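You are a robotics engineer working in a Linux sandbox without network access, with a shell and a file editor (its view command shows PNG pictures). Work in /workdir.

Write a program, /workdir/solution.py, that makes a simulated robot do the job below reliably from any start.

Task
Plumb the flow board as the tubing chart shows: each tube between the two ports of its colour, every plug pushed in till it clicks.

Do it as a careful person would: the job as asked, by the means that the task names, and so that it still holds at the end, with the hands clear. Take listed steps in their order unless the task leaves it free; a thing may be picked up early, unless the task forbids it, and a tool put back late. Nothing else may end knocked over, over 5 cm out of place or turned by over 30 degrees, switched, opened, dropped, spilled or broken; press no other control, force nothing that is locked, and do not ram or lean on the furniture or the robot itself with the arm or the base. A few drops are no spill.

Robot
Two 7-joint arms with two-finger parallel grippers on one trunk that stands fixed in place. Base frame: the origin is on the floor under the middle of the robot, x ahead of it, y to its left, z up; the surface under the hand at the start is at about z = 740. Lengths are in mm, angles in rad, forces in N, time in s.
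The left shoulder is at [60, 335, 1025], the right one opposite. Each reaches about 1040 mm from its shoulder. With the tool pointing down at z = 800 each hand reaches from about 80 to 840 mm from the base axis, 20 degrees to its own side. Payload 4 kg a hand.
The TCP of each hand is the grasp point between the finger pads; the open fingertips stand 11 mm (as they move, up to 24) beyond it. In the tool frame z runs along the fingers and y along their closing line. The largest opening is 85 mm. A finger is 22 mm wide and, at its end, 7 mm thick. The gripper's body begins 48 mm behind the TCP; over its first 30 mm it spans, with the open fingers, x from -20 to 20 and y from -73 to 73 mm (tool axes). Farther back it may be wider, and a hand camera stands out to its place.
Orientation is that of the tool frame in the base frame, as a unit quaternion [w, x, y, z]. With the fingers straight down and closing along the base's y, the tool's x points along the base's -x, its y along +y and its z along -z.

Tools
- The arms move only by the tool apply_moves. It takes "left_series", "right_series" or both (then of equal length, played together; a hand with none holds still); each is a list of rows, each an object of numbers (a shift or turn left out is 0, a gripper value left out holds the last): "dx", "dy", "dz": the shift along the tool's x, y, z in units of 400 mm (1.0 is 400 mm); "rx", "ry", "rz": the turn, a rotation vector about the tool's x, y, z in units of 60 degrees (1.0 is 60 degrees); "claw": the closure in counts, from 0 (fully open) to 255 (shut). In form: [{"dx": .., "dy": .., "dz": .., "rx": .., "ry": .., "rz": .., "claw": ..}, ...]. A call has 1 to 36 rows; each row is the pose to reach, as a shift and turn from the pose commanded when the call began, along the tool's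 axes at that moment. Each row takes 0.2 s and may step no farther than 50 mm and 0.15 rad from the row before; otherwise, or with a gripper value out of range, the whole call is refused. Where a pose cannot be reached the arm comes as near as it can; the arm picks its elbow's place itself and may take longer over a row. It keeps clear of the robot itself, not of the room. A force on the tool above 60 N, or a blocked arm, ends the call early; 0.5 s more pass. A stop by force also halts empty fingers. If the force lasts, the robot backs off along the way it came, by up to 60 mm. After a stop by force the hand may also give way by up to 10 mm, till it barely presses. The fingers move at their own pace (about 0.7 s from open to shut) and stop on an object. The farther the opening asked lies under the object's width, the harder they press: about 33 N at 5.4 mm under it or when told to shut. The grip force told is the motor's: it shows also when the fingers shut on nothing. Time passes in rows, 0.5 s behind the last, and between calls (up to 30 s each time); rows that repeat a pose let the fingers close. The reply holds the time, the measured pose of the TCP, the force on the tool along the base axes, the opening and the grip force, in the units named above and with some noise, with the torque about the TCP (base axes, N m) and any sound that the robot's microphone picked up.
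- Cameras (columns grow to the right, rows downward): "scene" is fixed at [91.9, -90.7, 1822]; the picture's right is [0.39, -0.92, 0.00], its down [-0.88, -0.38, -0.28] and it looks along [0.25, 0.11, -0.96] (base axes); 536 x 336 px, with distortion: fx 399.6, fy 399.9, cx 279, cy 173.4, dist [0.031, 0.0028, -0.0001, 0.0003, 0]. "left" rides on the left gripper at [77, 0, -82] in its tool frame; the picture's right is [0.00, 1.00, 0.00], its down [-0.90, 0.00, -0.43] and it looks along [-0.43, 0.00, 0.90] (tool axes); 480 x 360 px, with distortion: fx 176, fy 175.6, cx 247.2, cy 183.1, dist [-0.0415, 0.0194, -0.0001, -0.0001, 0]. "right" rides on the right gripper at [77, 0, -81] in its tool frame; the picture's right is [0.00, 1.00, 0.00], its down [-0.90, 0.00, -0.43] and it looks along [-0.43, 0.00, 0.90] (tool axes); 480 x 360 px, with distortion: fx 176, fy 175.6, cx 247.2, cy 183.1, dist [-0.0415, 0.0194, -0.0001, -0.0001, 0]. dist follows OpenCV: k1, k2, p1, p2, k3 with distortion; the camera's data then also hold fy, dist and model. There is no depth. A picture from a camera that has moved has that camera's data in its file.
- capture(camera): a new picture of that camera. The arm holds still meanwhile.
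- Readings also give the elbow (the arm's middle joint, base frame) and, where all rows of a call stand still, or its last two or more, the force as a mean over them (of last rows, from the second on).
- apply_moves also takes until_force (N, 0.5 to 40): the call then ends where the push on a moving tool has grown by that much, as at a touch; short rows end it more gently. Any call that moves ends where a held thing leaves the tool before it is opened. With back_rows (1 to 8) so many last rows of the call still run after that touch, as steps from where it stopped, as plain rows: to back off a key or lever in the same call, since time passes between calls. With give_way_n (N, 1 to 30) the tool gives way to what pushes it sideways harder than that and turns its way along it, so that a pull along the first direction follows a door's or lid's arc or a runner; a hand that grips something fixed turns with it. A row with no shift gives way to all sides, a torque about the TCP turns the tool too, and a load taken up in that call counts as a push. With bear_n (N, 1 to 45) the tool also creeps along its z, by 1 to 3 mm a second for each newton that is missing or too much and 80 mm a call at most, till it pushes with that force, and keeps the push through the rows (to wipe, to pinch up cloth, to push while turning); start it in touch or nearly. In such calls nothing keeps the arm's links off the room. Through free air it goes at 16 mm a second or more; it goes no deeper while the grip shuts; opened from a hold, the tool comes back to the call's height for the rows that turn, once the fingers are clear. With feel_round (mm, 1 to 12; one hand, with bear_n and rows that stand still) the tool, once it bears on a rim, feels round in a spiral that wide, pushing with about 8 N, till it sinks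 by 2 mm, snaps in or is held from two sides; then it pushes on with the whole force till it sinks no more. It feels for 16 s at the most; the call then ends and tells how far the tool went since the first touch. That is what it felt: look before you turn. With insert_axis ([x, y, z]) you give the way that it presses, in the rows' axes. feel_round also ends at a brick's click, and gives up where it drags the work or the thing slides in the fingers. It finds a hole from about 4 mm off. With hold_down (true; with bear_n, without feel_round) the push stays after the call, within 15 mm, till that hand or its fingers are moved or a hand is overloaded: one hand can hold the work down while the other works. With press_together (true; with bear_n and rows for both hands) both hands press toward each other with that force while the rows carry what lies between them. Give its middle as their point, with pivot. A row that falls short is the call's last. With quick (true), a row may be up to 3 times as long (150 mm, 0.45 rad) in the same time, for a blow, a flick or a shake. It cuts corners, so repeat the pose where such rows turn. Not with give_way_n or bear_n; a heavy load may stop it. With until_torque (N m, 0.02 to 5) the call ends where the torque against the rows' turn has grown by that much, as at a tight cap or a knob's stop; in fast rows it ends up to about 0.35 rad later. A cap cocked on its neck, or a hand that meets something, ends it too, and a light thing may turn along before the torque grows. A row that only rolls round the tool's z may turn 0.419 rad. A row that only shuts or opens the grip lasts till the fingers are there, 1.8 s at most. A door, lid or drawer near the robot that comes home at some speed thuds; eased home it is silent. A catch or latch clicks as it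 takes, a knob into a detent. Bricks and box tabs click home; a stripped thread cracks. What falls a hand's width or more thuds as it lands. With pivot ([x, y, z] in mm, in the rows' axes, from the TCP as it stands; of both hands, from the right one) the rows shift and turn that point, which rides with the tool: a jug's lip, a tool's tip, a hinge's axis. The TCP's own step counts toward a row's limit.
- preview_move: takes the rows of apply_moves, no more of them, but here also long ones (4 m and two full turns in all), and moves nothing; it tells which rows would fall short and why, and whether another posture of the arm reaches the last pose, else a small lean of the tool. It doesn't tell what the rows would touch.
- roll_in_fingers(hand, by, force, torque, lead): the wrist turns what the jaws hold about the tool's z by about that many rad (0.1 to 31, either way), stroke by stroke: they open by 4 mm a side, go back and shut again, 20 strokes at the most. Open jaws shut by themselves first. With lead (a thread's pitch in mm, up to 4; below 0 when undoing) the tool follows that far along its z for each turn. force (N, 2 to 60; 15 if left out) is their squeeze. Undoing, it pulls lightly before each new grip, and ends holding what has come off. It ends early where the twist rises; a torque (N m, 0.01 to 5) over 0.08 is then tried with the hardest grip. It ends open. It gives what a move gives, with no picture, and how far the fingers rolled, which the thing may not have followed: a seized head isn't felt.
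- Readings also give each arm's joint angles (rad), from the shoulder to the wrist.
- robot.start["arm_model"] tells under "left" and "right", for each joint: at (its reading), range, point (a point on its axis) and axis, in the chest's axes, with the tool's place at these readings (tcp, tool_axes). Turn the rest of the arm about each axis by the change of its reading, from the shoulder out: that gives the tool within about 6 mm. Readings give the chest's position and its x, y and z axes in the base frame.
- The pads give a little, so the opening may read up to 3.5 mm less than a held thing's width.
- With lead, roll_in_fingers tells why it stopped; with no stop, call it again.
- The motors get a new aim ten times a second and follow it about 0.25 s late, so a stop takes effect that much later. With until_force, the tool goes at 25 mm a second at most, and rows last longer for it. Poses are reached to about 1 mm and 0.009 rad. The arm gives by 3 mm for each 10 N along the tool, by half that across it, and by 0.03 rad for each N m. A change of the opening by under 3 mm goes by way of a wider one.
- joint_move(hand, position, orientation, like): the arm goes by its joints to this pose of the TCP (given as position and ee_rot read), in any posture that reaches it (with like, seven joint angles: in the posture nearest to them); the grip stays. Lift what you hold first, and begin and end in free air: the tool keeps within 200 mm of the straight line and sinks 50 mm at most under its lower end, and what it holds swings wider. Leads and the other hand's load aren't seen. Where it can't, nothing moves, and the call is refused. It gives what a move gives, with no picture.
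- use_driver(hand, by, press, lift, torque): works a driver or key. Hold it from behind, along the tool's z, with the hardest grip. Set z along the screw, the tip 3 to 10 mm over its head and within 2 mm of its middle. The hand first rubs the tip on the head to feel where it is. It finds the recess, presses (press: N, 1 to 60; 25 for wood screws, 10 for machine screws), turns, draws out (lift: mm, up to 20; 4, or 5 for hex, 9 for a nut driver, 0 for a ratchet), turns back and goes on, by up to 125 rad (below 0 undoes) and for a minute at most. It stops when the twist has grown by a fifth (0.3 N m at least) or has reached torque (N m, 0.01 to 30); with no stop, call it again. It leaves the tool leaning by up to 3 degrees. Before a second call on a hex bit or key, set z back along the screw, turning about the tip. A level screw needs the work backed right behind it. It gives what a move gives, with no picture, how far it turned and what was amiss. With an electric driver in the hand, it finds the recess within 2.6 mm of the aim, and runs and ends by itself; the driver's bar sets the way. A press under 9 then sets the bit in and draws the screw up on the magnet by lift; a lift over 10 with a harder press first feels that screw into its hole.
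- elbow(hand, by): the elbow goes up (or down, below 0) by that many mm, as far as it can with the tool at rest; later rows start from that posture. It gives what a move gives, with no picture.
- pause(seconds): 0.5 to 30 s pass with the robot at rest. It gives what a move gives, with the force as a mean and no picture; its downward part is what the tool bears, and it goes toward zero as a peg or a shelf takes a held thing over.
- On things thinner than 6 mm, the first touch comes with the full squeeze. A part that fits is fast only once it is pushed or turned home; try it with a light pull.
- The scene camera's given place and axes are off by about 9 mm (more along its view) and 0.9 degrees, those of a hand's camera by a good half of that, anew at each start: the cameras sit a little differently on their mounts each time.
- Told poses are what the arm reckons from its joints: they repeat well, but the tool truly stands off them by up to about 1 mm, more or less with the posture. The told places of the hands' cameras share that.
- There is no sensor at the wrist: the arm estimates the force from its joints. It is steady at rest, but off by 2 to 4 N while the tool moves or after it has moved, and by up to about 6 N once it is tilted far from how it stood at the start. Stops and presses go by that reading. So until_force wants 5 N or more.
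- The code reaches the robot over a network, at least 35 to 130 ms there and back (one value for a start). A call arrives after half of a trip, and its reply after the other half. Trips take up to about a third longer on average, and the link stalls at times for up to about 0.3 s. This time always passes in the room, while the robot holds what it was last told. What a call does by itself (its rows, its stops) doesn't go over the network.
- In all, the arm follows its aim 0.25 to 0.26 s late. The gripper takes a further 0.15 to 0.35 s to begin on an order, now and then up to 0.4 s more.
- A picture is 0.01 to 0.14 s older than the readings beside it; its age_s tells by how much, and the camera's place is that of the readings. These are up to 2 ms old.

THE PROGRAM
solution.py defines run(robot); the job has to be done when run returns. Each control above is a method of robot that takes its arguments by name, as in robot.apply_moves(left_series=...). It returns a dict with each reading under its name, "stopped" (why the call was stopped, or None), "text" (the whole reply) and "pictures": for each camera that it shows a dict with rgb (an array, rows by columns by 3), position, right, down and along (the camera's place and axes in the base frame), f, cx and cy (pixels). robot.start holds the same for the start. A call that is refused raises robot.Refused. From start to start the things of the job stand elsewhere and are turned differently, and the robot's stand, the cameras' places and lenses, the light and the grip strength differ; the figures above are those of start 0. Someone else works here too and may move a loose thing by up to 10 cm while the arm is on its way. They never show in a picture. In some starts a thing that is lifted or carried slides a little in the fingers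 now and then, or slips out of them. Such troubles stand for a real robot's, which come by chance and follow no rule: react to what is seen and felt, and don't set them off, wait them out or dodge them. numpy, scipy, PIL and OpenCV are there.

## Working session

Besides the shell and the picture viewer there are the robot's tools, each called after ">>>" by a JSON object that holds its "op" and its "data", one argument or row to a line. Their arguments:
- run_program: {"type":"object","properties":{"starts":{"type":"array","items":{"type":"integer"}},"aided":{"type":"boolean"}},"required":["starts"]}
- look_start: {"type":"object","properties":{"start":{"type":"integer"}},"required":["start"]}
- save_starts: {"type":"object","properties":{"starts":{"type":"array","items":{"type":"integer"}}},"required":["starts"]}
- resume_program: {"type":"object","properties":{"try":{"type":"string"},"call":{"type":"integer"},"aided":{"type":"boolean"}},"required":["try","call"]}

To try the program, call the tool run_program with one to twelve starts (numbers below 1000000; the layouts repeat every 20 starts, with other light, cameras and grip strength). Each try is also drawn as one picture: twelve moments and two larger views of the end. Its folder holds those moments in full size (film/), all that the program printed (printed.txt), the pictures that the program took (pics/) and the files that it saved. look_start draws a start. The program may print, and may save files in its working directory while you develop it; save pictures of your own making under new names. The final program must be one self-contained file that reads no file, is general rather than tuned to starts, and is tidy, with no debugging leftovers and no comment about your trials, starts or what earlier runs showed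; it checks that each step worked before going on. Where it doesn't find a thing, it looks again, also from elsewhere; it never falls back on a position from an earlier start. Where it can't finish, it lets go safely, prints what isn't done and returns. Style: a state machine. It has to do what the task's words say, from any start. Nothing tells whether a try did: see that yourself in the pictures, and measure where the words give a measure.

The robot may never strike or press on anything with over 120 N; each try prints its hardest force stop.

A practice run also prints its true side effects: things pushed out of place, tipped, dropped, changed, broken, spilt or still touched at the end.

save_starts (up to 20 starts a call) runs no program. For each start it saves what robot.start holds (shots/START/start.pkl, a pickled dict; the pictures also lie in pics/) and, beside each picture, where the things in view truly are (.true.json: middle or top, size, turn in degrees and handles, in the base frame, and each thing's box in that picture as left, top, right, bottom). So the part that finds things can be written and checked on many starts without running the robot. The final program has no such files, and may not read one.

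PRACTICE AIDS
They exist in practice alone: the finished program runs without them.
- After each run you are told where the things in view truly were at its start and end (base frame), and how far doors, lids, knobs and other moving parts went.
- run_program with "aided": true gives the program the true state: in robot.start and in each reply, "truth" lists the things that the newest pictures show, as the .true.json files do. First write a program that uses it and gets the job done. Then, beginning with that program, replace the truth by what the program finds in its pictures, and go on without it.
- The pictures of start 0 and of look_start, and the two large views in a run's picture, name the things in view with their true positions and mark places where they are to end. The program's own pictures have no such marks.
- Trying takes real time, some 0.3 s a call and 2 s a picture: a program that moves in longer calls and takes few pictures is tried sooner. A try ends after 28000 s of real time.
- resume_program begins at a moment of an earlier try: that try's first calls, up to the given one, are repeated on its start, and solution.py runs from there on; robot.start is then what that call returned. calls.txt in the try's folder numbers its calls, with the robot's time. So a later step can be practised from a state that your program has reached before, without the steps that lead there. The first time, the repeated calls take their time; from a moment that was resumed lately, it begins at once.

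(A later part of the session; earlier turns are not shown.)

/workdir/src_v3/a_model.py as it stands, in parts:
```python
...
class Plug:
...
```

>>> {"op": "run_program", "data": {
  "starts": [3,6,14,16,10,13,15,17,18,19,25,32],
  "aided": true
}}

```text
start 3: the program ran to its end; ended at 665 s after 389 calls; force stops 0; side effects: none; picture: runs/022_start3/film.png
truly, at the start (base frame, mm): red tube middle [410.0, -332.0, 743.0]; red tube plug middle [312.0, -330.0, 747.0], turned 107.0 degrees; red tube plug middle [333.0, -392.0, 747.0], turned 106.0 degrees; yellow tube middle [472.0, -330.0, 743.0]; yellow tube plug middle [486.0, -173.0, 747.0], turned -8.0 degrees; yellow tube plug middle [456.0, -488.0, 747.0], turned -4.0 degrees; blue tube middle [452.0, -465.0, 746.0]; blue tube plug middle [400.0, -421.0, 747.0], turned 89.0 degrees; blue tube plug middle [401.0, -487.0, 747.0], turned 88.0 degrees; green tube middle [447.0, 288.0, 743.0]; green tube plug middle [364.0, 340.0, 747.0], turned 76.0 degrees; green tube plug middle [350.0, 275.0, 747.0], turned 76.0 degrees; black tube middle [443.0, 189.0, 743.0]; black tube plug middle [346.0, 198.0, 747.0], turned 102.0 degrees; black tube plug middle [362.0, 134.0, 747.0], turned 103.0 degrees; flow board middle [335.0, -108.0, 762.0], turned -95.0 degrees
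truly, at the end (base frame, mm): red tube middle [340.0, 21.0, 880.0]; red tube plug middle [376.0, 29.0, 795.0], turned 95.0 degrees; red tube plug middle [308.0, -28.0, 796.0], turned -70.0 degrees; yellow tube middle [328.0, -14.0, 817.0]; yellow tube plug middle [351.0, -78.0, 796.0], turned -91.0 degrees; yellow tube plug middle [354.0, -32.0, 795.0], turned 99.0 degrees; blue tube middle [377.0, -79.0, 821.0]; blue tube plug middle [304.0, -75.0, 795.0], turned 45.0 degrees; blue tube plug middle [393.0, -132.0, 796.0], turned -68.0 degrees; green tube middle [337.0, -256.0, 872.0]; green tube plug middle [313.0, -191.0, 795.0], turned 71.0 degrees; green tube plug middle [383.0, -257.0, 795.0], turned -96.0 degrees; black tube middle [245.0, -205.0, 805.0]; black tube plug middle [309.0, -236.0, 795.0], turned -87.0 degrees; black tube plug middle [264.0, -142.0, 795.0], turned 99.0 degrees; flow board middle [335.0, -108.0, 762.0], turned -95.0 degrees
catch (black): joint_move was refused: it found no way there; nothing moved
catch (black): joint_move was refused: it found no way there; nothing moved
plug_in (blue): the plug didn't click in the port 'column in'
All tubes are plumbed as the chart shows.

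start 6: the program ran to its end; ended at 771 s after 439 calls; force stops 0; side effects: none; picture: runs/022_start6/film.png
truly, at the start (base frame, mm): red tube middle [406.0, -252.0, 743.0]; red tube plug middle [313.0, -221.0, 747.0], turned 89.0 degrees; red tube plug middle [314.0, -287.0, 747.0], turned 88.0 degrees; yellow tube middle [580.0, -179.0, 743.0]; yellow tube plug middle [548.0, -24.0, 747.0], turned 8.0 degrees; yellow tube plug middle [611.0, -333.0, 747.0], turned -172.0 degrees; blue tube middle [466.0, -331.0, 743.0]; blue tube plug middle [407.0, -253.0, 747.0], turned 144.0 degrees; blue tube plug middle [371.0, -309.0, 747.0], turned 54.0 degrees; green tube middle [385.0, 357.0, 743.0]; green tube plug middle [289.0, 375.0, 747.0], turned 97.0 degrees; green tube plug middle [299.0, 310.0, 747.0], turned 97.0 degrees; black tube middle [502.0, 276.0, 743.0]; black tube plug middle [404.0, 273.0, 747.0], turned 110.0 degrees; black tube plug middle [428.0, 212.0, 747.0], turned 110.0 degrees; tubing chart middle [710.0, 78.0, 873.0], turned -101.0 degrees
truly, at the end (base frame, mm): red tube middle [413.0, 73.0, 817.0]; red tube plug middle [410.0, 131.0, 795.0], turned 91.0 degrees; red tube plug middle [343.0, 72.0, 796.0], turned -98.0 degrees; yellow tube middle [373.0, 2.0, 818.0]; yellow tube plug middle [386.0, 23.0, 795.0], turned -115.0 degrees; yellow tube plug middle [389.0, 69.0, 795.0], turned 70.0 degrees; blue tube middle [352.0, -43.0, 828.0]; blue tube plug middle [430.0, -31.0, 795.0], turned -70.0 degrees; blue tube plug middle [340.0, 25.0, 795.0], turned 50.0 degrees; green tube middle [357.0, -160.0, 861.0]; green tube plug middle [422.0, -156.0, 795.0], turned -47.0 degrees; green tube plug middle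 [351.0, -91.0, 795.0], turned 71.0 degrees; black tube middle [303.0, -120.0, 869.0]; black tube plug middle [301.0, -43.0, 795.0], turned 71.0 degrees; black tube plug middle [348.0, -136.0, 795.0], turned -89.0 degrees; flow board middle [371.0, -7.0, 762.0], turned -93.0 degrees
plug_in (yellow): the plug slipped from the right hand
plug_in (red): the plug didn't click in the port 'injector 1'
plug_in (red): the plug didn't click in the port 'injector 1'
All tubes are plumbed as the chart shows.

start 14: the program ran to its end; ended at 665 s after 394 calls; force stops 0; side effects: none; picture: runs/022_start14/film.png
truly, at the start (base frame, mm): red tube middle [329.0, -314.0, 742.0]; red tube plug middle [243.0, -271.0, 747.0], turned 83.0 degrees; red tube plug middle [235.0, -336.0, 747.0], turned 83.0 degrees; yellow tube middle [498.0, -268.0, 743.0]; yellow tube plug middle [491.0, -110.0, 747.0], turned -3.0 degrees; yellow tube plug middle [504.0, -426.0, 747.0], turned -89.0 degrees; blue tube middle [491.0, -329.0, 744.0]; blue tube plug middle [397.0, -304.0, 747.0], turned -92.0 degrees; blue tube plug middle [402.0, -370.0, 747.0], turned -72.0 degrees; green tube middle [425.0, 362.0, 743.0]; green tube plug middle [328.0, 365.0, 747.0], turned 106.0 degrees; green tube plug middle [348.0, 302.0, 747.0], turned 106.0 degrees; black tube middle [400.0, 224.0, 743.0]; black tube plug middle [306.0, 249.0, 747.0], turned 93.0 degrees; black tube plug middle [311.0, 183.0, 747.0], turned 93.0 degrees; tubing chart middle [646.0, -66.0, 873.0], turned -92.0 degrees
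truly, at the end (base frame, mm): red tube middle [405.0, 30.0, 816.0]; red tube plug middle [394.0, 77.0, 795.0], turned 70.0 degrees; red tube plug middle [329.0, 16.0, 795.0], turned -70.0 degrees; yellow tube middle [397.0, -43.0, 848.0]; yellow tube plug middle [375.0, 15.0, 796.0], turned -61.0 degrees; yellow tube plug middle [374.0, -32.0, 795.0], turned 70.0 degrees; blue tube middle [398.0, -20.0, 808.0]; blue tube plug middle [328.0, -31.0, 796.0], turned 83.0 degrees; blue tube plug middle [420.0, -84.0, 795.0], turned -70.0 degrees; green tube middle [375.0, -207.0, 874.0]; green tube plug middle [343.0, -147.0, 795.0], turned 71.0 degrees; green tube plug middle [417.0, -209.0, 795.0], turned -87.0 degrees; black tube middle [312.0, -167.0, 878.0]; black tube plug middle [291.0, -101.0, 795.0], turned 71.0 degrees; black tube plug middle [342.0, -192.0, 795.0], turned -87.0 degrees; flow board middle [360.0, -62.0, 762.0], turned -91.0 degrees
pick_up (yellow): the right hand shut to 0.0 mm, not on a plug
pick_up (yellow): the right hand shut to 0.0 mm, not on a plug
All tubes are plumbed as the chart shows.

start 16: the program ran to its end; ended at 744 s after 426 calls; force stops 0; side effects: none; picture: runs/022_start16/film.png
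truly, at the start (base frame, mm): red tube middle [517.0, -343.0, 743.0]; red tube plug middle [420.0, -350.0, 747.0], turned 111.0 degrees; red tube plug middle [446.0, -410.0, 747.0], turned 111.0 degrees; yellow tube middle [620.0, -378.0, 743.0]; yellow tube plug middle [593.0, -223.0, 747.0], turned 7.0 degrees; yellow tube plug middle [648.0, -534.0, 747.0], turned -173.0 degrees; blue tube middle [481.0, -487.0, 743.0]; blue tube plug middle [383.0, -482.0, 747.0], turned 105.0 degrees; blue tube plug middle [402.0, -546.0, 747.0], turned 105.0 degrees; green tube middle [508.0, 294.0, 743.0]; green tube plug middle [411.0, 284.0, 747.0], turned 113.0 degrees; green tube plug middle [439.0, 224.0, 747.0], turned 113.0 degrees; black tube middle [444.0, 95.0, 743.0]; black tube plug middle [387.0, 174.0, 747.0], turned 52.0 degrees; black tube plug middle [350.0, 120.0, 747.0], turned 57.0 degrees; flow board middle [455.0, -110.0, 763.0], turned -93.0 degrees
truly, at the end (base frame, mm): red tube middle [483.0, -9.0, 806.0]; red tube plug middle [491.0, 28.0, 795.0], turned 86.0 degrees; red tube plug middle [425.0, -32.0, 796.0], turned -15.0 degrees; yellow tube middle [446.0, -16.0, 812.0]; yellow tube plug middle [472.0, -34.0, 796.0], turned 78.0 degrees; yellow tube plug middle [469.0, -80.0, 795.0], turned -70.0 degrees; blue tube middle [496.0, -65.0, 809.0]; blue tube plug middle [423.0, -78.0, 795.0], turned 94.0 degrees; blue tube plug middle [514.0, -133.0, 795.0], turned -71.0 degrees; green tube middle [475.0, -248.0, 877.0]; green tube plug middle [436.0, -195.0, 795.0], turned 72.0 degrees; green tube plug middle [509.0, -258.0, 795.0], turned -75.0 degrees; black tube middle [373.0, -218.0, 806.0]; black tube plug middle [434.0, -240.0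, 795.0], turned -42.0 degrees; black tube plug middle [385.0, -147.0, 795.0], turned 153.0 degrees; flow board middle [455.0, -110.0, 762.0], turned -92.0 degrees
plug_in (black): the plug didn't click in the port 'waste'
plug_in (black): the plug didn't click in the port 'waste'
All tubes are plumbed as the chart shows.

start 10: the program ran to its end; ended at 565 s after 334 calls; force stops 0; side effects: none; picture: runs/022_start10/film.png
truly, at the start (base frame, mm): red tube middle [480.0, -329.0, 743.0]; red tube plug middle [415.0, -256.0, 747.0], turned 59.0 degrees; red tube plug middle [383.0, -314.0, 747.0], turned 59.0 degrees; yellow tube middle [592.0, -266.0, 743.0]; yellow tube plug middle [580.0, -108.0, 747.0], turned 1.0 degrees; yellow tube plug middle [604.0, -423.0, 747.0], turned -179.0 degrees; blue tube middle [579.0, -497.0, 743.0]; blue tube plug middle [517.0, -421.0, 747.0], turned 57.0 degrees; blue tube plug middle [483.0, -478.0, 747.0], turned 57.0 degrees; green tube middle [502.0, 318.0, 743.0]; green tube plug middle [429.0, 383.0, 747.0], turned 66.0 degrees; green tube plug middle [404.0, 322.0, 747.0], turned 66.0 degrees; black tube middle [437.0, 220.0, 743.0]; black tube plug middle [350.0, 264.0, 747.0], turned 81.0 degrees; black tube plug middle [341.0, 199.0, 747.0], turned 81.0 degrees; flow board middle [443.0, -43.0, 762.0], turned -93.0 degrees
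truly, at the end (base frame, mm): red tube middle [408.0, 104.0, 820.0]; red tube plug middle [414.0, 37.0, 796.0], turned -64.0 degrees; red tube plug middle [481.0, 96.0, 795.0], turned 49.0 degrees; yellow tube middle [436.0, 49.0, 812.0]; yellow tube plug middle [460.0, 33.0, 795.0], turned 73.0 degrees; yellow tube plug middle [457.0, -13.0, 796.0], turned -67.0 degrees; blue tube middle [479.0, -8.0, 803.0]; blue tube plug middle [412.0, -11.0, 795.0], turned 91.0 degrees; blue tube plug middle [502.0, -66.0, 795.0], turned -21.0 degrees; green tube middle [453.0, -209.0, 831.0]; green tube plug middle [423.0, -127.0, 796.0], turned 71.0 degrees; green tube plug middle [494.0, -191.0, 795.0], turned -92.0 degrees; black tube middle [393.0, -144.0, 879.0]; black tube plug middle [372.0, -79.0, 795.0], turned 71.0 degrees; black tube plug middle [420.0, -172.0, 795.0], turned -86.0 degrees; flow board middle [443.0, -43.0, 762.0], turned -93.0 degrees
All tubes are plumbed as the chart shows.

start 13: the program ran to its end; ended at 836 s after 451 calls; force stops 0; side effects: flow yellow tube a is still touched; picture: runs/022_start13/film.png
truly, at the start (base frame, mm): red tube middle [456.0, -226.0, 743.0]; red tube plug middle [360.0, -213.0, 747.0], turned 100.0 degrees; red tube plug middle [373.0, -277.0, 747.0], turned 100.0 degrees; yellow tube middle [531.0, -251.0, 743.0]; yellow tube plug middle [516.0, -94.0, 747.0], turned 2.0 degrees; yellow tube plug middle [545.0, -408.0, 747.0], turned -178.0 degrees; blue tube middle [387.0, -399.0, 743.0]; blue tube plug middle [294.0, -369.0, 747.0], turned 90.0 degrees; blue tube plug middle [296.0, -435.0, 747.0], turned 90.0 degrees; green tube middle [388.0, 348.0, 742.0]; green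 tube plug middle [302.0, 390.0, 747.0], turned 80.0 degrees; green tube plug middle [292.0, 324.0, 747.0], turned 80.0 degrees; black tube middle [517.0, 313.0, 743.0]; black tube plug middle [420.0, 302.0, 747.0], turned 114.0 degrees; black tube plug middle [449.0, 243.0, 747.0], turned 114.0 degrees; tubing chart middle [690.0, -28.0, 873.0], turned -90.0 degrees
truly, at the end (base frame, mm): red tube middle [456.0, -226.0, 743.0]; yellow tube middle [372.0, 91.0, 1145.0]; yellow tube plug middle [399.0, 104.0, 1257.0], turned 10.0 degrees; yellow tube plug middle [372.0, 89.0, 1020.0], turned -68.0 degrees; blue tube middle [418.0, 37.0, 810.0]; blue tube plug middle [350.0, 26.0, 795.0], turned 86.0 degrees; blue tube plug middle [440.0, -30.0, 796.0], turned -70.0 degrees; green tube middle [385.0, -156.0, 870.0]; black tube middle [288.0, -118.0, 838.0]; black tube plug middle [311.0, -43.0, 795.0], turned 71.0 degrees; flow board middle [381.0, -6.0, 762.0], turned -93.0 degrees; tubing chart middle [690.0, -28.0, 873.0], turned -90.0 degrees
plug_in (yellow): the plug didn't click in the port 'injector 3'
plug_in (yellow): the plug didn't click in the port 'injector 3'
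catch (yellow): the right hand didn't arrive: out of reach
catch (yellow): the right hand didn't arrive: out of reach
catch (yellow): the hanging plug isn't to be seen
catch (yellow): the right hand shut to 0.0 mm, not on a plug
catch (yellow): the hanging plug isn't to be seen

start 15: the program ran to its end; ended at 540 s after 323 calls; force stops 0; side effects: none; picture: runs/022_start15/film.png
truly, at the start (base frame, mm): red tube middle [397.0, -241.0, 743.0]; red tube plug middle [317.0, -185.0, 747.0], turned 73.0 degrees; red tube plug middle [300.0, -248.0, 747.0], turned 73.0 degrees; yellow tube middle [477.0, -224.0, 743.0]; yellow tube plug middle [469.0, -67.0, 747.0], turned 0.0 degrees; yellow tube plug middle [486.0, -382.0, 747.0], turned 180.0 degrees; blue tube middle [339.0, -398.0, 743.0]; blue tube plug middle [271.0, -328.0, 747.0], turned 62.0 degrees; green tube middle [421.0, 352.0, 743.0]; green tube plug middle [361.0, 429.0, 747.0], turned 56.0 degrees; green tube plug middle [326.0, 373.0, 747.0], turned 56.0 degrees; black tube middle [342.0, 295.0, 743.0]; black tube plug middle [253.0, 335.0, 747.0], turned 83.0 degrees; black tube plug middle [247.0, 270.0, 747.0], turned 83.0 degrees; tubing chart middle [674.0, 48.0, 873.0], turned -104.0 degrees; flow board middle [321.0, 52.0, 762.0], turned -93.0 degrees
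truly, at the end (base frame, mm): red tube middle [329.0, 175.0, 880.0]; red tube plug middle [359.0, 190.0, 795.0], turned 91.0 degrees; red tube plug middle [293.0, 131.0, 795.0], turned -71.0 degrees; yellow tube middle [290.0, 121.0, 828.0]; yellow tube plug middle [338.0, 128.0, 795.0], turned 87.0 degrees; yellow tube plug middle [336.0, 82.0, 796.0], turned -69.0 degrees; blue tube middle [300.0, 17.0, 826.0]; blue tube plug middle [380.0, 28.0, 796.0], turned -70.0 degrees; blue tube plug middle [290.0, 84.0, 795.0], turned 53.0 degrees; green tube middle [306.0, -102.0, 858.0]; green tube plug middle [373.0, -97.0, 795.0], turned -49.0 degrees; green tube plug middle [301.0, -32.0, 795.0], turned 72.0 degrees; black tube middle [251.0, -64.0, 866.0]; black tube plug middle [251.0, 15.0, 795.0], turned 69.0 degrees; black tube plug middle [299.0, -78.0, 795.0], turned -91.0 degrees; flow board middle [321.0, 52.0, 762.0], turned -93.0 degrees
All tubes are plumbed as the chart shows.

start 17: the program ran to its end; ended at 530 s after 318 calls; force stops 0; side effects: none; picture: runs/022_start17/film.png
truly, at the start (base frame, mm): red tube middle [496.0, -171.0, 744.0]; red tube plug middle [398.0, -163.0, 747.0], turned 105.0 degrees; red tube plug middle [415.0, -227.0, 747.0], turned 105.0 degrees; yellow tube middle [517.0, -213.0, 743.0]; yellow tube plug middle [521.0, -55.0, 747.0], turned 81.0 degrees; yellow tube plug middle [513.0, -371.0, 747.0], turned 176.0 degrees; blue tube middle [398.0, -337.0, 743.0]; blue tube plug middle [301.0, -329.0, 747.0], turned 103.0 degrees; blue tube plug middle [318.0, -392.0, 747.0], turned 103.0 degrees; green tube middle [472.0, 435.0, 743.0]; green tube plug middle [375.0, 450.0, 747.0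], turned 99.0 degrees; green tube plug middle [388.0, 385.0, 747.0], turned 99.0 degrees; black tube middle [529.0, 323.0, 743.0]; black tube plug middle [433.0, 343.0, 747.0], turned 96.0 degrees; black tube plug middle [442.0, 278.0, 747.0], turned 96.0 degrees; tubing chart middle [709.0, -76.0, 873.0], turned -79.0 degrees
truly, at the end (base frame, mm): red tube middle [346.0, 193.0, 832.0]; red tube plug middle [415.0, 191.0, 795.0], turned -133.0 degrees; red tube plug middle [354.0, 125.0, 796.0], turned 110.0 degrees; yellow tube middle [376.0, 143.0, 813.0]; yellow tube plug middle [400.0, 127.0, 797.0], turned 114.0 degrees; yellow tube plug middle [402.0, 81.0, 795.0], turned -113.0 degrees; blue tube middle [427.0, 95.0, 807.0]; blue tube plug middle [356.0, 79.0, 795.0], turned 88.0 degrees; blue tube plug middle [452.0, 32.0, 795.0], turned -71.0 degrees; green tube middle [420.0, -87.0, 876.0]; green tube plug middle [379.0, -36.0, 795.0], turned 70.0 degrees; green tube plug middle [457.0, -93.0, 795.0], turned -74.0 degrees; black tube middle [345.0, -60.0, 876.0]; black tube plug middle [324.0, 7.0, 795.0], turned 72.0 degrees; black tube plug middle [381.0, -81.0, 795.0], turned -93.0 degrees; flow board middle [391.0, 50.0, 762.0], turned -88.0 degrees
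All tubes are plumbed as the chart shows.

start 18: the program ran to its end; ended at 536 s after 325 calls; force stops 0; side effects: none; picture: runs/022_start18/film.png
truly, at the start (base frame, mm): red tube middle [495.0, -244.0, 745.0]; red tube plug middle [399.0, -225.0, 747.0], turned 98.0 degrees; red tube plug middle [409.0, -290.0, 747.0], turned 100.0 degrees; yellow tube middle [523.0, -237.0, 743.0]; yellow tube plug middle [538.0, -80.0, 747.0], turned -8.0 degrees; yellow tube plug middle [507.0, -394.0, 747.0], turned -6.0 degrees; blue tube middle [454.0, -367.0, 742.0]; blue tube plug middle [362.0, -339.0, 747.0], turned 94.0 degrees; blue tube plug middle [369.0, -405.0, 747.0], turned 95.0 degrees; green tube middle [417.0, 403.0, 743.0]; green tube plug middle [323.0, 430.0, 747.0], turned 91.0 degrees; green tube plug middle [327.0, 364.0, 747.0], turned 91.0 degrees; black tube middle [484.0, 310.0, 743.0]; black tube plug middle [391.0, 280.0, 747.0], turned 125.0 degrees; black tube plug middle [431.0, 228.0, 747.0], turned 126.0 degrees; flow board middle [390.0, 3.0, 762.0], turned -92.0 degrees
truly, at the end (base frame, mm): red tube middle [420.0, 102.0, 813.0]; red tube plug middle [424.0, 143.0, 795.0], turned 87.0 degrees; red tube plug middle [359.0, 81.0, 795.0], turned -25.0 degrees; yellow tube middle [378.0, 100.0, 817.0]; yellow tube plug middle [405.0, 80.0, 796.0], turned 48.0 degrees; yellow tube plug middle [404.0, 34.0, 795.0], turned -48.0 degrees; blue tube middle [432.0, 42.0, 808.0]; blue tube plug middle [358.0, 35.0, 795.0], turned 65.0 degrees; blue tube plug middle [450.0, -18.0, 795.0], turned -71.0 degrees; green tube middle [402.0, -144.0, 873.0]; green tube plug middle [373.0, -81.0, 796.0],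 turned 71.0 degrees; green tube plug middle [446.0, -144.0, 795.0], turned -91.0 degrees; black tube middle [345.0, -99.0, 879.0]; black tube plug middle [321.0, -35.0, 795.0], turned 70.0 degrees; black tube plug middle [372.0, -126.0, 796.0], turned -81.0 degrees; flow board middle [390.0, 3.0, 762.0], turned -92.0 degrees
All tubes are plumbed as the chart shows.

start 19: the program ran to its end; ended at 547 s after 337 calls; force stops 0; side effects: none; picture: runs/022_start19/film.png
truly, at the start (base frame, mm): red tube middle [458.0, -204.0, 743.0]; red tube plug middle [365.0, -174.0, 747.0], turned 90.0 degrees; red tube plug middle [367.0, -240.0, 747.0], turned 90.0 degrees; yellow tube middle [604.0, -213.0, 743.0]; yellow tube plug middle [585.0, -56.0, 747.0], turned 4.0 degrees; yellow tube plug middle [623.0, -370.0, 747.0], turned -177.0 degrees; blue tube middle [543.0, -341.0, 743.0]; blue tube plug middle [456.0, -296.0, 747.0], turned 80.0 degrees; blue tube plug middle [447.0, -361.0, 747.0], turned 80.0 degrees; green tube middle [562.0, 393.0, 743.0]; green tube plug middle [496.0, 465.0, 747.0], turned 60.0 degrees; green tube plug middle [465.0, 407.0, 747.0], turned 60.0 degrees; black tube middle [450.0, 306.0, 743.0]; black tube plug middle [361.0, 344.0, 747.0], turned 85.0 degrees; black tube plug middle [357.0, 278.0, 747.0], turned 85.0 degrees; flow board middle [458.0, 50.0, 762.0], turned -89.0 degrees
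truly, at the end (base frame, mm): red tube middle [454.0, 179.0, 879.0]; red tube plug middle [486.0, 191.0, 795.0], turned 94.0 degrees; red tube plug middle [424.0, 127.0, 795.0], turned -70.0 degrees; yellow tube middle [450.0, 61.0, 831.0]; yellow tube plug middle [470.0, 82.0, 795.0], turned -116.0 degrees; yellow tube plug middle [470.0, 128.0, 795.0], turned 72.0 degrees; blue tube middle [496.0, 97.0, 809.0]; blue tube plug middle [424.0, 81.0, 795.0], turned 94.0 degrees; blue tube plug middle [518.0, 31.0, 795.0], turned -71.0 degrees; green tube middle [449.0, -106.0, 851.0]; green tube plug middle [519.0, -94.0, 795.0], turned -48.0 degrees; green tube plug middle [444.0, -35.0, 795.0], turned 71.0 degrees; black tube middle [389.0, -72.0, 859.0]; black tube plug middle [390.0, 10.0, 795.0], turned 71.0 degrees; black tube plug middle [444.0, -80.0, 795.0], turned -98.0 degrees; tubing chart middle [748.0, -77.0, 873.0], turned -101.0 degrees
All tubes are plumbed as the chart shows.

start 25: the program ran to its end; ended at 583 s after 367 calls; force stops 0; side effects: none; picture: runs/022_start25/film.png
truly, at the start (base frame, mm): red tube middle [510.0, -291.0, 743.0]; red tube plug middle [439.0, -224.0, 747.0], turned 64.0 degrees; red tube plug middle [413.0, -284.0, 747.0], turned 65.0 degrees; yellow tube middle [635.0, -298.0, 744.0]; yellow tube plug middle [648.0, -140.0, 747.0], turned -8.0 degrees; yellow tube plug middle [624.0, -455.0, 747.0], turned -107.0 degrees; blue tube middle [634.0, -349.0, 743.0]; blue tube plug middle [538.0, -320.0, 747.0], turned 92.0 degrees; blue tube plug middle [546.0, -391.0, 747.0], turned 93.0 degrees; green tube middle [563.0, 444.0, 743.0]; green tube plug middle [466.0, 430.0,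 747.0], turned 116.0 degrees; green tube plug middle [497.0, 372.0, 747.0], turned 116.0 degrees; black tube middle [615.0, 306.0, 743.0]; black tube plug middle [517.0, 297.0, 747.0], turned 113.0 degrees; black tube plug middle [545.0, 237.0, 747.0], turned 113.0 degrees; flow board middle [486.0, 8.0, 762.0], turned -87.0 degrees
truly, at the end (base frame, mm): red tube middle [438.0, 153.0, 820.0]; red tube plug middle [449.0, 84.0, 795.0], turned -69.0 degrees; red tube plug middle [509.0, 150.0, 795.0], turned 53.0 degrees; yellow tube middle [490.0, 18.0, 839.0]; yellow tube plug middle [497.0, 40.0, 795.0], turned -90.0 degrees; yellow tube plug middle [495.0, 86.0, 796.0], turned 90.0 degrees; blue tube middle [517.0, 47.0, 804.0]; blue tube plug middle [451.0, 38.0, 795.0], turned 85.0 degrees; blue tube plug middle [547.0, -9.0, 796.0], turned -11.0 degrees; green tube middle [479.0, -148.0, 818.0]; green tube plug middle [552.0, -134.0, 795.0], turned -50.0 degrees; green tube plug middle [474.0, -77.0, 795.0], turned 69.0 degrees; black tube middle [477.0, -61.0, 801.0]; black tube plug middle [420.0, -35.0, 795.0], turned 22.0 degrees; black tube plug middle [477.0, -122.0, 795.0], turned -87.0 degrees; flow board middle [486.0, 8.0, 762.0], turned -87.0 degrees
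All tubes are plumbed as the chart shows.

start 32: the program ran to its end; ended at 665 s after 390 calls; force stops 0; side effects: none; picture: runs/022_start32/film.png
truly, at the start (base frame, mm): red tube middle [535.0, -188.0, 743.0]; red tube plug middle [437.0, -179.0, 747.0], turned 103.0 degrees; red tube plug middle [454.0, -243.0, 747.0], turned 103.0 degrees; yellow tube middle [579.0, -250.0, 743.0]; yellow tube plug middle [627.0, -100.0, 747.0], turned -21.0 degrees; yellow tube plug middle [531.0, -401.0, 747.0], turned 156.0 degrees; blue tube middle [636.0, -306.0, 745.0]; blue tube plug middle [550.0, -267.0, 747.0], turned 84.0 degrees; blue tube plug middle [541.0, -321.0, 748.0], turned 169.0 degrees; green tube middle [640.0, 383.0, 743.0]; green tube plug middle [572.0, 453.0, 747.0], turned 62.0 degrees; green tube plug middle [543.0, 394.0, 747.0], turned 62.0 degrees; black tube middle [520.0, 263.0, 743.0]; black tube plug middle [448.0, 330.0, 747.0], turned 64.0 degrees; black tube plug middle [422.0, 269.0, 747.0], turned 65.0 degrees; flow board middle [479.0, 36.0, 762.0], turned -87.0 degrees
truly, at the end (base frame, mm): red tube middle [475.0, 161.0, 880.0]; red tube plug middle [502.0, 177.0, 795.0], turned 88.0 degrees; red tube plug middle [443.0, 112.0, 796.0], turned -70.0 degrees; yellow tube middle [443.0, 86.0, 809.0]; yellow tube plug middle [491.0, 68.0, 795.0], turned -70.0 degrees; yellow tube plug middle [489.0, 114.0, 795.0], turned 71.0 degrees; blue tube middle [471.0, 66.0, 805.0]; blue tube plug middle [540.0, 19.0, 796.0], turned 179.0 degrees; blue tube plug middle [445.0, 65.0, 795.0], turned 67.0 degrees; green tube middle [475.0, -120.0, 849.0]; green tube plug middle [546.0, -106.0, 795.0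], turned -47.0 degrees; green tube plug middle [469.0, -50.0, 795.0], turned 69.0 degrees; black tube middle [414.0, -89.0, 858.0]; black tube plug middle [413.0, -7.0, 795.0], turned 72.0 degrees; black tube plug middle [471.0, -95.0, 795.0], turned -98.0 degrees; flow board middle [479.0, 36.0, 762.0], turned -87.0 degrees
plug_in (yellow): the plug didn't click in the port 'injector 3'
plug_in (yellow): the plug didn't click in the port 'injector 3'
All tubes are plumbed as the chart shows.
```

```bash
cd /workdir && cat > sec.sh <<'E'
#!/bin/bash
# sec.sh run pattern nlines [width] [skip]
grep -m1 -A$3 -E "$2" /workdir/runs/$1/log.txt | sed -e 's/array(//g; s/np.float64(//g; s/np.float32(//g; s/Plug(middle=//g; s/  */ /g; s/\(\.[0-9][0-9]\)[0-9]*/\1/g; s/ r[0-9]* moves |//' | grep -vE "${5:-choices|stirred|pause|176.0}" | cut -c1-${4:-200}
E
chmod +x sec.sh; ./sec.sh 022_start13 "== PICK_UP yellow" 330 230 "choices|stirred|pause|176.0|# press" | awk 'NR>8' | head -150
```

```text
203 t356.1 R [515.8, -99.6, 897.6] h93 r-0 l-0 F[1, -1, 0] w60.0 g0 q[0.1, 0.7, -0.7, 1.5, 0.5, 1.1, 0.8] 
204 t357.3 R [514.9, -97.5, 821.3] h93 r-0 l-0 F[1, -1, 0] w60.0 g0 q[0.1, 0.8, -0.6, 1.6, 0.5, 0.9, 0.7] 
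205 t357.3 r400 capture c205_right
 # fit [ 515.56, -100.46, 748.26]), axis=[ 0.08, -1. , -0. ]), score=0.51)) (-1, 0) 0
 # propped [ 515.93, -101.56, 752.5 ]), axis=[ 0. , -0.79, -0.61]), score=0.47))
206 t359.9 R [515.2, -98.2, 797.6] h94 r0 l0 F[1, -1, 0] w22.8 g0 q[0.1, 0.9, -0.6, 1.6, 0.6, 0.9, 0.7] 
207 t361.8 R [515.4, -98.3, 767.4] h95 r-0 l-0 F[1, -1, -1] w22.8 g0 q[0.1, 0.9, -0.6, 1.6, 0.6, 0.8, 0.7] {'until_force': 10} 
208 t363.0 R [515.5, -98.4, 767.7] h95 r-0 l-0 F[1, -1, 0] w13.7 g25 q[0.1, 0.9, -0.6, 1.6, 0.6, 0.8, 0.7] 
 # held [-2.14, -0. , 19.43]), axis=[-1., -0., -0.]), score=0.0) False
209 t367.2 R [499.9, -57.4, 1087.8] h95 r0 l0 F[1, 0, -1] w13.7 g25 q[0.2, 0.6, -0.7, 1.0, 0.4, 1.6, 0.8] 
210 t367.2 r412 capture c210_right
== CATCH yellow after call 210
211 t370.6 R [399.3, -109.1, 1276.8] h90 r0 l-25 F[1, -2, -1] w13.7 g25 q[-0.4, 0.2, -0.9, 1.0, -0.2, 1.8, 1.0] 
212 t374.2 L [445.4, 15.0, 1019.4] h55 r-0 l40 F[2, 1, 1] w84.7 g0 q[0.3, 0.6, -0.0, 1.4, -0.7, 1.5, -1.1] 
213 t374.2 r421 capture c213_left
215 t375.7 r424 capture c215_left
217 t378.7 r428 capture c217_left
219 t380.2 r430 capture c219_left
220 t382.6 L [379.1, 26.9, 1018.5] h105 r0 l40 F[1, 1, 0] w84.7 g0 q[0.4, 0.1, 0.0, 2.1, -0.9, 0.7, -1.6] 
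221 t382.6 r433 capture c221_left
 # hanging [ 396.55, -135.66, 961.96]), axis=[-0.04, -0.04, -1. ]), score=0.66)) [399.67 -50. 975. ]
222 t387.2 L [457.3, -84.4, 1034.8] h40 r-0 l40 F[1, 1, 1] w84.7 g0 q[0.5, 0.8, -0.1, 0.9, -0.6, 1.7, -1.2] 
223 t387.2 r439 capture c223_left
225 t388.7 r440 capture c225_left
226 t391.1 L [399.5, -55.3, 1034.9] h88 r0 l40 F[1, 0, 0] w84.7 g0 q[0.5, 0.3, 0.1, 1.8, -0.9, 0.9, -1.5] 
227 t391.1 r443 capture c227_left
 # hanging [ 397.86, -137.63, 961.48]), axis=[-0.03, 0.01, -1. ]), score=0.77)) [ 396.55 -135.66 961.96]
228 t395.8 L [399.2, -128.3, 979.3] h85 r2 l40 F[2, 1, 0] w44.8 g0 q[0.6, 0.5, 0.0, 1.7, -0.9, 0.8, -1.5] 
229 t395.8 r449 capture c229_left
 # now [ 397.86, -137.63, 961.48]), axis=[-0.03, 0.01, -1. ]), score=0.77)) [ 397.81, -139.76, 961.31]), axis=[-0. , 0.01, -1. ]), score=0.99)) 0.46 2.14
230 t397.4 L [399.3, -128.0, 979.6] h85 r2 l40 F[2, 1, 0] w25.8 g0 q[0.6, 0.5, 0.0, 1.7, -0.9, 0.8, -1.5] 
231 t398.8 L [399.3, -128.0, 979.6] h85 r2 l40 F[2, 1, 0] w14.1 g25 q[0.6, 0.5, 0.0, 1.7, -0.9, 0.8, -1.5] 
 # held [ 4.09, 0. , 19.73]), axis=[0.67, 0. , 0.74]), score=0.0) True
232 t398.8 r453 capture c232_left
== SWAP yellow after call 232
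233 t404.0 L [400.8, 29.0, 1180.1] h88 r1 l22 F[0, -1, -2] w14.1 g25 q[0.6, 0.2, 0.2, 1.3, -0.4, 1.5, -2.0] | R [399.3, -42.3, 1102.6] h90 r-0 l-32 F[1, -1, 0] w13.7 g25 q[-0.4, 0.2, -0.9, 1.7, -0.3, 1.1, 1.2] 
234 t406.6 L [399.4, 92.6, 1255.7] h90 r-0 l15 F[1, -4, -8] w14.1 g25 q[0.6, 0.2, 0.2, 1.0, -0.3, 1.8, -2.0] | R [400.0, -12.3, 1037.2] h90 r0 l-36 F[3, 0, 7] w13.7 g25 q[-0.3, 0.3, -0.9, 1.8, -0.3, 0.8, 1.2] 
235 t408.3 R [400.1, -12.2, 1036.9] h90 r0 l-35 F[1, -1, -1] w49.8 g0 q[-0.3, 0.4, -0.9, 1.8, -0.3, 0.8, 1.2] 
236 t410.1 R [399.5, -133.4, 1075.3] h90 r-0 l-35 F[3, -1, 0] w49.8 g0 q[-0.7, 0.2, -1.0, 1.8, -0.5, 1.1, 1.6] 
== CATCH yellow after call 236
237 t411.8 L [399.8, 93.5, 1259.0] h90 r-0 l15 F[0, 2, 0] w14.1 g25 q[0.6, 0.2, 0.2, 1.0, -0.3, 1.9, -2.0] 
238 t416.9 R [445.8, -85.2, 1018.1] h-55 r0 l40 F[4, -3, -2] w85.1 g0 q[-0.0, 0.6, -0.3, 1.4, -0.5, 1.5, -1.1] 
239 t418.5 R [445.0, -15.5, 1017.9] h-55 r0 l40 F[2, -2, -1] w85.1 g0 q[0.1, 0.6, -0.3, 1.4, -0.5, 1.4, -1.2] 
240 t418.5 r483 capture c240_right
242 t420.0 r484 capture c242_right
243 t422.4 R [378.7, -27.1, 1018.0] h-105 r0 l40 F[4, -1, -1] w85.1 g0 q[0.2, 0.1, -0.3, 2.1, -0.9, 0.7, -1.6] 
244 t422.4 r487 capture c244_right
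 # hanging [ 401.03, 62.72, 1020.56]), axis=[-0.3 , 0.39, -0.87]), score=0.42)) [399.67 50. 975. ]
245 t426.4 R [405.9, 46.7, 1033.0] h-85 r-17 l65 F[3, -3, -2] w45.2 g0 q[-0.0, 0.6, -0.4, 1.9, -1.2, 1.1, -1.2] 
246 t426.4 r492 capture c246_right
 # now [ 401.03, 62.72, 1020.56]), axis=[-0.3 , 0.39, -0.87]), score=0.42)) [ 401.05, 59.31, 1020.06]), axis=[-0.19, 0.4 , -0.9 ]), score=0.55)) 0.15 3.44
247 t428.0 R [405.8, 46.7, 1032.9] h-85 r-17 l65 F[3, -3, -2] w26.2 g0 q[-0.0, 0.6, -0.4, 1.9, -1.2, 1.1, -1.2] 
248 t429.4 R [405.8, 46.7, 1032.9] h-85 r-17 l65 F[3, -3, -2] w14.1 g24 q[-0.0, 0.6, -0.4, 1.9, -1.2, 1.1, -1.2] 
 # held [ 4.55, -0. , 21.22]), axis=[ 0.72, -0. , 0.69]), score=0.0) True
249 t429.4 r496 capture c249_right
== PLUG_IN yellow after call 249
250 t434.6 L [397.3, 190.1, 1022.5] h71 r0 l41 F[2, 1, 1] w14.1 g24 q[0.1, 0.3, 0.3, 1.8, -0.7, 1.5, -0.8] | R [399.1, 13.9, 967.7] h-70 r-1 l47 F[2, -2, 1] w14.1 g25 q[0.1, 0.5, -0.3, 1.8, -0.8, 1.0, -1.1] 
251 t437.8 L [397.6, 193.3, 898.2] h70 r-0 l42 F[0, 0, -1] w14.1 g25 q[0.1, 0.6, 0.3, 2.0, -0.8, 1.3, -0.5] | R [398.3, 11.5, 848.6] h-70 r0 l46 F[4, -3, 1] w14.1 g25 q[0.1, 0.8, -0.3, 1.9, -0.9, 0.7, -0.8] 
252 t437.8 r510 capture c252_right
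253 t439.8 R [398.7, 12.0, 826.8] h-70 r0 l46 F[1, -2, 1] w14.1 g25 q[0.1, 0.8, -0.3, 1.9, -0.9, 0.7, -0.8] {'until_force': 12} 
254 t440.8 R [398.0, 12.6, 826.9] h-70 r-0 l46 F[2, -1, -1] w14.1 g25 q[0.1, 0.8, -0.3, 1.9, -0.9, 0.7, -0.8] {'until_force': 12} 
 # above [-0.61 0.05 3.21]
255 t441.9 R [398.3, 12.6, 823.2] h-70 r-0 l46 F[3, -2, -1] w14.1 g25 q[0.1, 0.8, -0.3, 1.9, -0.9, 0.7, -0.8] 
256 t442.9 R [398.3, 12.7, 819.9] h-70 r-0 l46 F[3, -2, 0] w14.1 g25 q[0.1, 0.8, -0.4, 1.9, -0.9, 0.7, -0.7] 
257 t443.9 R [398.5, 12.7, 818.8] h-70 r-0 l46 F[3, -2, 4] w14.1 g25 q[0.1, 0.8, -0.4, 1.9, -0.9, 0.7, -0.7] 
258 t445.0 R [398.6, 13.0, 818.6] h-70 r-0 l46 F[3, -3, 10] w14.1 g25 q[0.1, 0.8, -0.4, 1.9, -0.9, 0.7, -0.7] 
259 t446.0 R [399.2, 13.9, 817.9] h-70 r-0 l47 F[3, -3, 16] w14.1 g24 q[0.1, 0.9, -0.4, 1.9, -0.9, 0.7, -0.7] 
 # pushed [ 0.59 1.76 -5.66] 0
260 t446.8 R [399.1, 14.0, 818.3] h-70 r-0 l46 F[4, -1, 2] w14.1 g24 q[0.1, 0.8, -0.4, 1.9, -0.9, 0.7, -0.7] 
261 t446.8 r530 capture c261_right
262 t447.9 R [397.5, 11.6, 825.4] h-70 r-0 l46 F[3, -1, -2] w14.1 g26 q[0.1, 0.8, -0.3, 1.9, -0.9, 0.7, -0.8] 
263 t465.6 R [398.5, 6.1, 818.6] h-71 r1 l46 F[7, -1, 6] w13.7 g25 q[0.0, 0.8, -0.4, 1.9, -1.0, 0.7, -0.7] {'bear_n': 12, 'feel_round': 5} ['the right tool went since the first touch: [0.6, -5.7, -0.2]']
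 # felt [ 0.69 -6.09 -5.06]
264 t466.6 R [398.1, 6.1, 818.4] h-71 r1 l46 F[5, -3, 15] w13.7 g25 q[0.0, 0.8, -0.4, 1.9, -1.0, 0.7, -0.7] 
265 t467.6 R [398.0, 6.3, 818.3] h-71 r1 l46 F[5, -5, 21] w13.7 g25 q[0.0, 0.8, -0.4, 1.9, -1.0, 0.7, -0.7] 
266 t468.7 R [397.6, 7.1, 817.1] h-71 r1 l47 F[5, -6, 26] w13.7 g25 q[0.0, 0.8, -0.4, 1.9, -1.0, 0.7, -0.7] 
 # pushed [-0.25 -4.74 -6.45] 0
267 t469.5 R [397.4, 7.2, 817.3] h-71 r0 l47 F[6, -2, 11] w13.7 g25 q[0.0, 0.8, -0.4, 1.9, -1.0, 0.7, -0.7] 
268 t471.3 R [395.6, 6.4, 851.8] h-71 r0 l46 F[2, -2, -2] w13.7 g25 q[0.1, 0.8, -0.3, 1.9, -0.9, 0.7, -0.8] 
!! plug_in (yellow): the plug didn't click in the port 'injector 3'
== RECOVER yellow after call 268
== PLUG_IN yellow after call 268
269 t476.4 L [397.6, 194.2, 906.0] h70 r0 l42 F[0, 0, 2] w14.1 g25 q[0.1, 0.6, 0.3, 1.9, -0.8, 1.3, -0.5] | R [397.9, 12.1, 856.8] h-70 r-0 l46 F[2, -2, -1] w13.7 g26 q[0.1, 0.7, -0.3, 1.9, -0.9, 0.8, -0.8] 
270 t477.6 L [398.1, 192.3, 897.7] h70 r-0 l42 F[1, 2, 1] w14.1 g25 q[0.1, 0.6, 0.3, 1.9, -0.8, 1.2, -0.5] | R [398.5, 12.8, 847.8] h-70 r-0 l46 F[4, -3, -1] w13.7 g25 q[0.1, 0.8, -0.3, 1.9, -0.9, 0.8, -0.8] 
271 t477.6 r592 capture c271_right
272 t482.3 R [398.9, 11.9, 832.8] h-70 r-0 l46 F[2, -2, -1] w13.7 g25 q[0.1, 0.8, -0.3, 1.9, -0.9, 0.7, -0.8] {'until_force': 12} 
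273 t483.6 R [397.8, 12.6, 825.9] h-70 r-0 l46 F[2, -3, 0] w13.7 g25 q[0.1, 0.8, -0.3, 1.9, -0.9, 0.7, -0.7] {'until_force': 12} 
274 t484.6 R [398.1, 12.6, 827.4] h-70 r-0 l46 F[2, -3, -1] w13.7 g25 q[0.1, 0.8, -0.3, 1.9, -0.9, 0.7, -0.7] {'until_force': 12} 
 # above [-0.32 0.01 3.68]
275 t485.7 R [398.0, 12.9, 823.4] h-70 r-0 l46 F[3, -2, 0] w13.7 g25 q[0.1, 0.8, -0.3, 1.9, -0.9, 0.7, -0.7] 
276 t486.7 R [398.2, 12.6, 820.0] h-70 r-0 l46 F[3, -3, 0] w13.7 g25 q[0.1, 0.8, -0.3, 1.9, -0.9, 0.7, -0.7] 
277 t487.7 R [398.2, 12.8, 817.4] h-70 r-0 l46 F[3, -2, 2] w13.7 g25 q[0.1, 0.8, -0.3, 1.9, -0.9, 0.7, -0.7] 
278 t488.8 R [398.8, 13.1, 816.7] h-70 r0 l46 F[3, -2, 7] w13.7 g25 q[0.1, 0.8, -0.3, 1.9, -0.9, 0.7, -0.7] 
279 t489.8 R [399.1, 13.1, 816.3] h-70 r0 l47 F[3, -4, 15] w13.7 g25 q[0.1, 0.9, -0.3, 1.9, -0.9, 0.7, -0.7] 
280 t490.8 R [399.3, 13.4, 816.3] h-70 r0 l47 F[2, -5, 22] w13.7 g25 q[0.1, 0.9, -0.4, 1.9, -0.9, 0.7, -0.7] 
 # pushed [ 0.95 1.49 -7.22] 0
281 t491.7 R [399.1, 13.4, 816.7] h-70 r0 l46 F[3, -2, 6] w13.7 g24 q[0.1, 0.8, -0.3, 1.9, -0.9, 0.7, -0.7] 
282 t491.7 r619 capture c282_right
283 t492.6 R [397.5, 11.8, 824.0] h-70 r0 l46 F[4, -1, -1] w13.7 g25 q[0.1, 0.8, -0.3, 1.9, -0.9, 0.7, -0.7] 
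284 t510.2 R [402.5, 10.1, 817.4] h-71 r1 l47 F[7, 4, 7] w13.7 g25 q[0.1, 0.8, -0.3, 1.9, -1.0, 0.7, -0.7] {'bear_n': 12, 'feel_round': 9} ['the right tool went since the first touch: [4.6, -1.8, 0.1]']
 # felt [ 4.52 -1.83 -6.16]
285 t511.3 R [402.1, 10.0, 817.3] h-70 r1 l47 F[6, 3, 14] w13.7 g25 q[0.1, 0.8, -0.4, 1.9, -1.0, 0.7, -0.7] 
286 t512.3 R [402.0, 10.2, 817.3] h-70 r1 l47 F[4, 0, 22] w13.7 g26 q[0.1, 0.9, -0.3, 1.9, -1.0, 0.7, -0.7] 
287 t513.3 R [401.7, 10.3, 817.1] h-70 r1 l47 F[4, -1, 28] w13.7 g25 q[0.1, 0.9, -0.4, 1.9, -1.0, 0.7, -0.7] 
 # pushed [ 3.63 -1.34 -6.36] 0
288 t514.2 R [401.0, 10.4, 817.2] h-71 r1 l47 F[6, 1, 12] w13.7 g24 q[0.1, 0.8, -0.3, 1.9, -1.0, 0.7, -0.7] 
289 t515.8 R [400.0, 8.0, 851.7] h-70 r-0 l46 F[2, -2, -2] w13.7 g24 q[0.1, 0.8, -0.3, 1.9, -0.9, 0.8, -0.8] 
!! plug_in (yellow): the plug didn't click in the port 'injector 3'
== RECOVER yellow after call 289
== SWAP yellow after call 289
290 t520.9 L [399.8, 124.6, 1147.0] h84 r0 l24 F[0, -1, 0] w14.1 g24 q[0.5, 0.1, 0.3, 1.5, -0.4, 1.5, -1.6] | R [402.2, -6.2, 1019.6] h-71 r-0 l38 F[2, -2, -1] w13.7 g24 q[0.2, 0.4, -0.2, 1.7, -0.7, 1.1, -1.3] 
291 t523.7 L [399.6, 92.6, 1259.1] h90 r-0 l15 F[1, 1, 0] w14.1 g24 q[0.6, 0.2, 0.2, 1.0, -0.3, 1.9, -2.0] | R [402.1, -13.0, 1095.9] h-71 r0 l35 F[3, 1, -2] w13.7 g25 q[0.2, 0.3, -0.2, 1.5, -0.6, 1.3, -1.5] 
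292 t525.1 R [402.1, -12.9, 1095.9] h-70 r0 l35 F[3, 1, -1] w49.8 g0 q[0.2, 0.3, -0.2, 1.5, -0.6, 1.3, -1.5] 
293 t527.0 R [411.9, -130.2, 1136.7] h-71 r0 l35 F[2, 0, 0] w49.8 g0 q[0.0, 0.2, -0.1, 1.5, -0.6, 1.6, -1.3] 
== CATCH yellow after call 293
294 t528.6 L [400.0, 93.6, 1259.1] h90 r0 l15 F[-1, -1, 1] w14.1 g25 q[0.6, 0.2, 0.2, 1.0, -0.3, 1.9, -2.0] 
295 t531.0 R [445.2, -15.7, 1018.0] h-55 r-0 l40 F[1, -2, -1] w85.1 g0 q[0.2, 0.6, -0.2, 1.4, -0.6, 1.4, -1.1] 
296 t531.0 r693 capture c296_right
298 t532.5 r695 capture c298_right
299 t534.9 R [378.9, -26.8, 1017.4] h-105 r0 l40 F[3, -1, -1] w85.1 g0 q[0.3, 0.1, -0.1, 2.1, -0.9, 0.7, -1.5] 
300 t534.9 r697 capture c300_right
 # hanging [402.08, 61.69, 995.16]), axis=[-0.05, -0.96, -0.29]), score=0.54)) [399.67 50. 975. ]
301 t539.7 R [403.8, 17.8, 1012.5] h-91 r-17 l-7 F[1, -2, 0] w45.2 g0 q[0.7, 0.7, -0.0, 1.0, -0.1, 1.8, -2.3] ['right hand out of reach, approached as far as the arm can: row 8 (row 8: the arm would meet the other arm; short by 5.
!! catch (yellow): the right hand didn't arrive: out of reach
== RECOVER yellow after call 301
302 t540.5 R [403.5, 17.7, 1012.5] h-91 r-17 l-7 F[1, -2, 0] w45.2 g0 q[0.7, 0.7, -0.0, 1.0, -0.1, 1.8, -2.3] 
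303 t542.4 R [426.6, 26.9, 1088.1] h-91 r-17 l-7 F[0, -2, -2] w45.2 g0 q[0.7, 0.8, -0.2, 0.6, -0.0, 2.0, -2.4] ['right hand out of reach, approached as far as the arm can: row 4 (row 4: joint 6 at its end (1 is at the shoulder); s
304 t546.1 R [380.9, -297.4, 1071.3] h0 r-0 l0 F[1, -1, -1] w45.2 g0 q[-0.0, 0.0, -0.1, 1.7, 0.0, 1.4, -0.1] 
== CATCH yellow after call 304
305 t547.8 L [399.7, 93.4, 1259.0] h90 r-0 l15 F[1, 1, -1] w14.1 g25 q[0.6, 0.2, 0.2, 1.0, -0.3, 1.9, -2.0] 
306 t551.4 R [444.9, -15.1, 1018.6] h-55 r0 l40 F[1, -2, 0] w85.1 g0 q[0.2, 0.6, -0.2, 1.4, -0.6, 1.4, -1.1] 
307 t551.4 r715 capture c307_right
309 t552.9 r716 capture c309_right
310 t555.3 R [378.5, -26.6, 1017.8] h-105 r-0 l40 F[3, -2, 0] w85.1 g0 q[0.3, 0.1, -0.1, 2.1, -0.9, 0.7, -1.6] 
311 t555.3 r719 capture c311_right
 # hanging [401.16, 60.43, 994.99]), axis=[-0.16, -0.93, -0.34]), score=0.58)) [399.67 50. 975. ]
312 t560.2 R [408.9, 22.8, 1011.0] h-88 r-29 l-10 F[0, -4, 0] w45.2 g0 q[0.7, 0.9, -0.1, 0.7, -0.1, 2.0, -2.3] ['right hand out of reach, approached as far as the arm can: row 9 (row 9: joint 6 at its end (1 is at the shoulder); s
!! catch (yellow): the right hand didn't arrive: out of reach
== RECOVER yellow after call 312
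313 t561.1 R [408.7, 22.7, 1011.2] h-88 r-29 l-9 F[0, -4, 0] w45.2 g0 q[0.7, 0.9, -0.1, 0.7, -0.1, 2.0, -2.3] 
314 t562.0 R [411.2, 23.3, 1015.2] h-88 r-29 l-10 F[1, -2, 0] w45.2 g0 q[0.6, 0.9, -0.2, 0.7, -0.1, 2.1, -2.3] ['right hand out of reach, approached as far as the arm can: row 1 (row 1: joint 6 at its end (1 is at the shoulder); s
315 t565.8 R [378.4, -296.6, 1068.8] h-0 r1 l-0 F[0, -1, -1] w45.2 g0 q[-0.1, 0.0, -0.2, 1.8, 0.0, 1.3, -0.1] 
== PUT_DOWN yellow after call 315
316 t570.8 L [379.7, 342.7, 955.8] h90 r0 l0 F[-1, 1, 1] w14.1 g25 q[0.4, 0.1, 0.5, 2.0, -0.1, 1.0, -1.4] 
317 t573.3 L [379.5, 422.8, 794.7] h90 r-0 l-0 F[0, -1, 0] w14.1 g24 q[-0.0, 0.5, 0.3, 2.2, -0.4, 0.4, -0.9] 
318 t574.5 L [379.5, 422.7, 794.9] h90 r-0 l-0 F[0, -1, 0] w29.6 g0 q[-0.0, 0.5, 0.3, 2.2, -0.4, 0.4, -0.9] 
319 t576.7 L [379.5, 463.3, 975.0] h90 r-0 l-0 F[1, -3, 0] w29.6 g0 q[0.1, 0.2, 0.5, 1.9, -0.1, 1.1, -1.1] 
320 t580.2 L [379.4, 283.4, 1069.7] h-0 r0 l-0 F[0, 1, -1] w29.6 g0 q[0.3, 0.0, 0.2, 1.8, -0.0, 1.4, -0.1] 
== CHOOSE_TUBE yellow after call 320
== PICK_UP yellow after call 320
```

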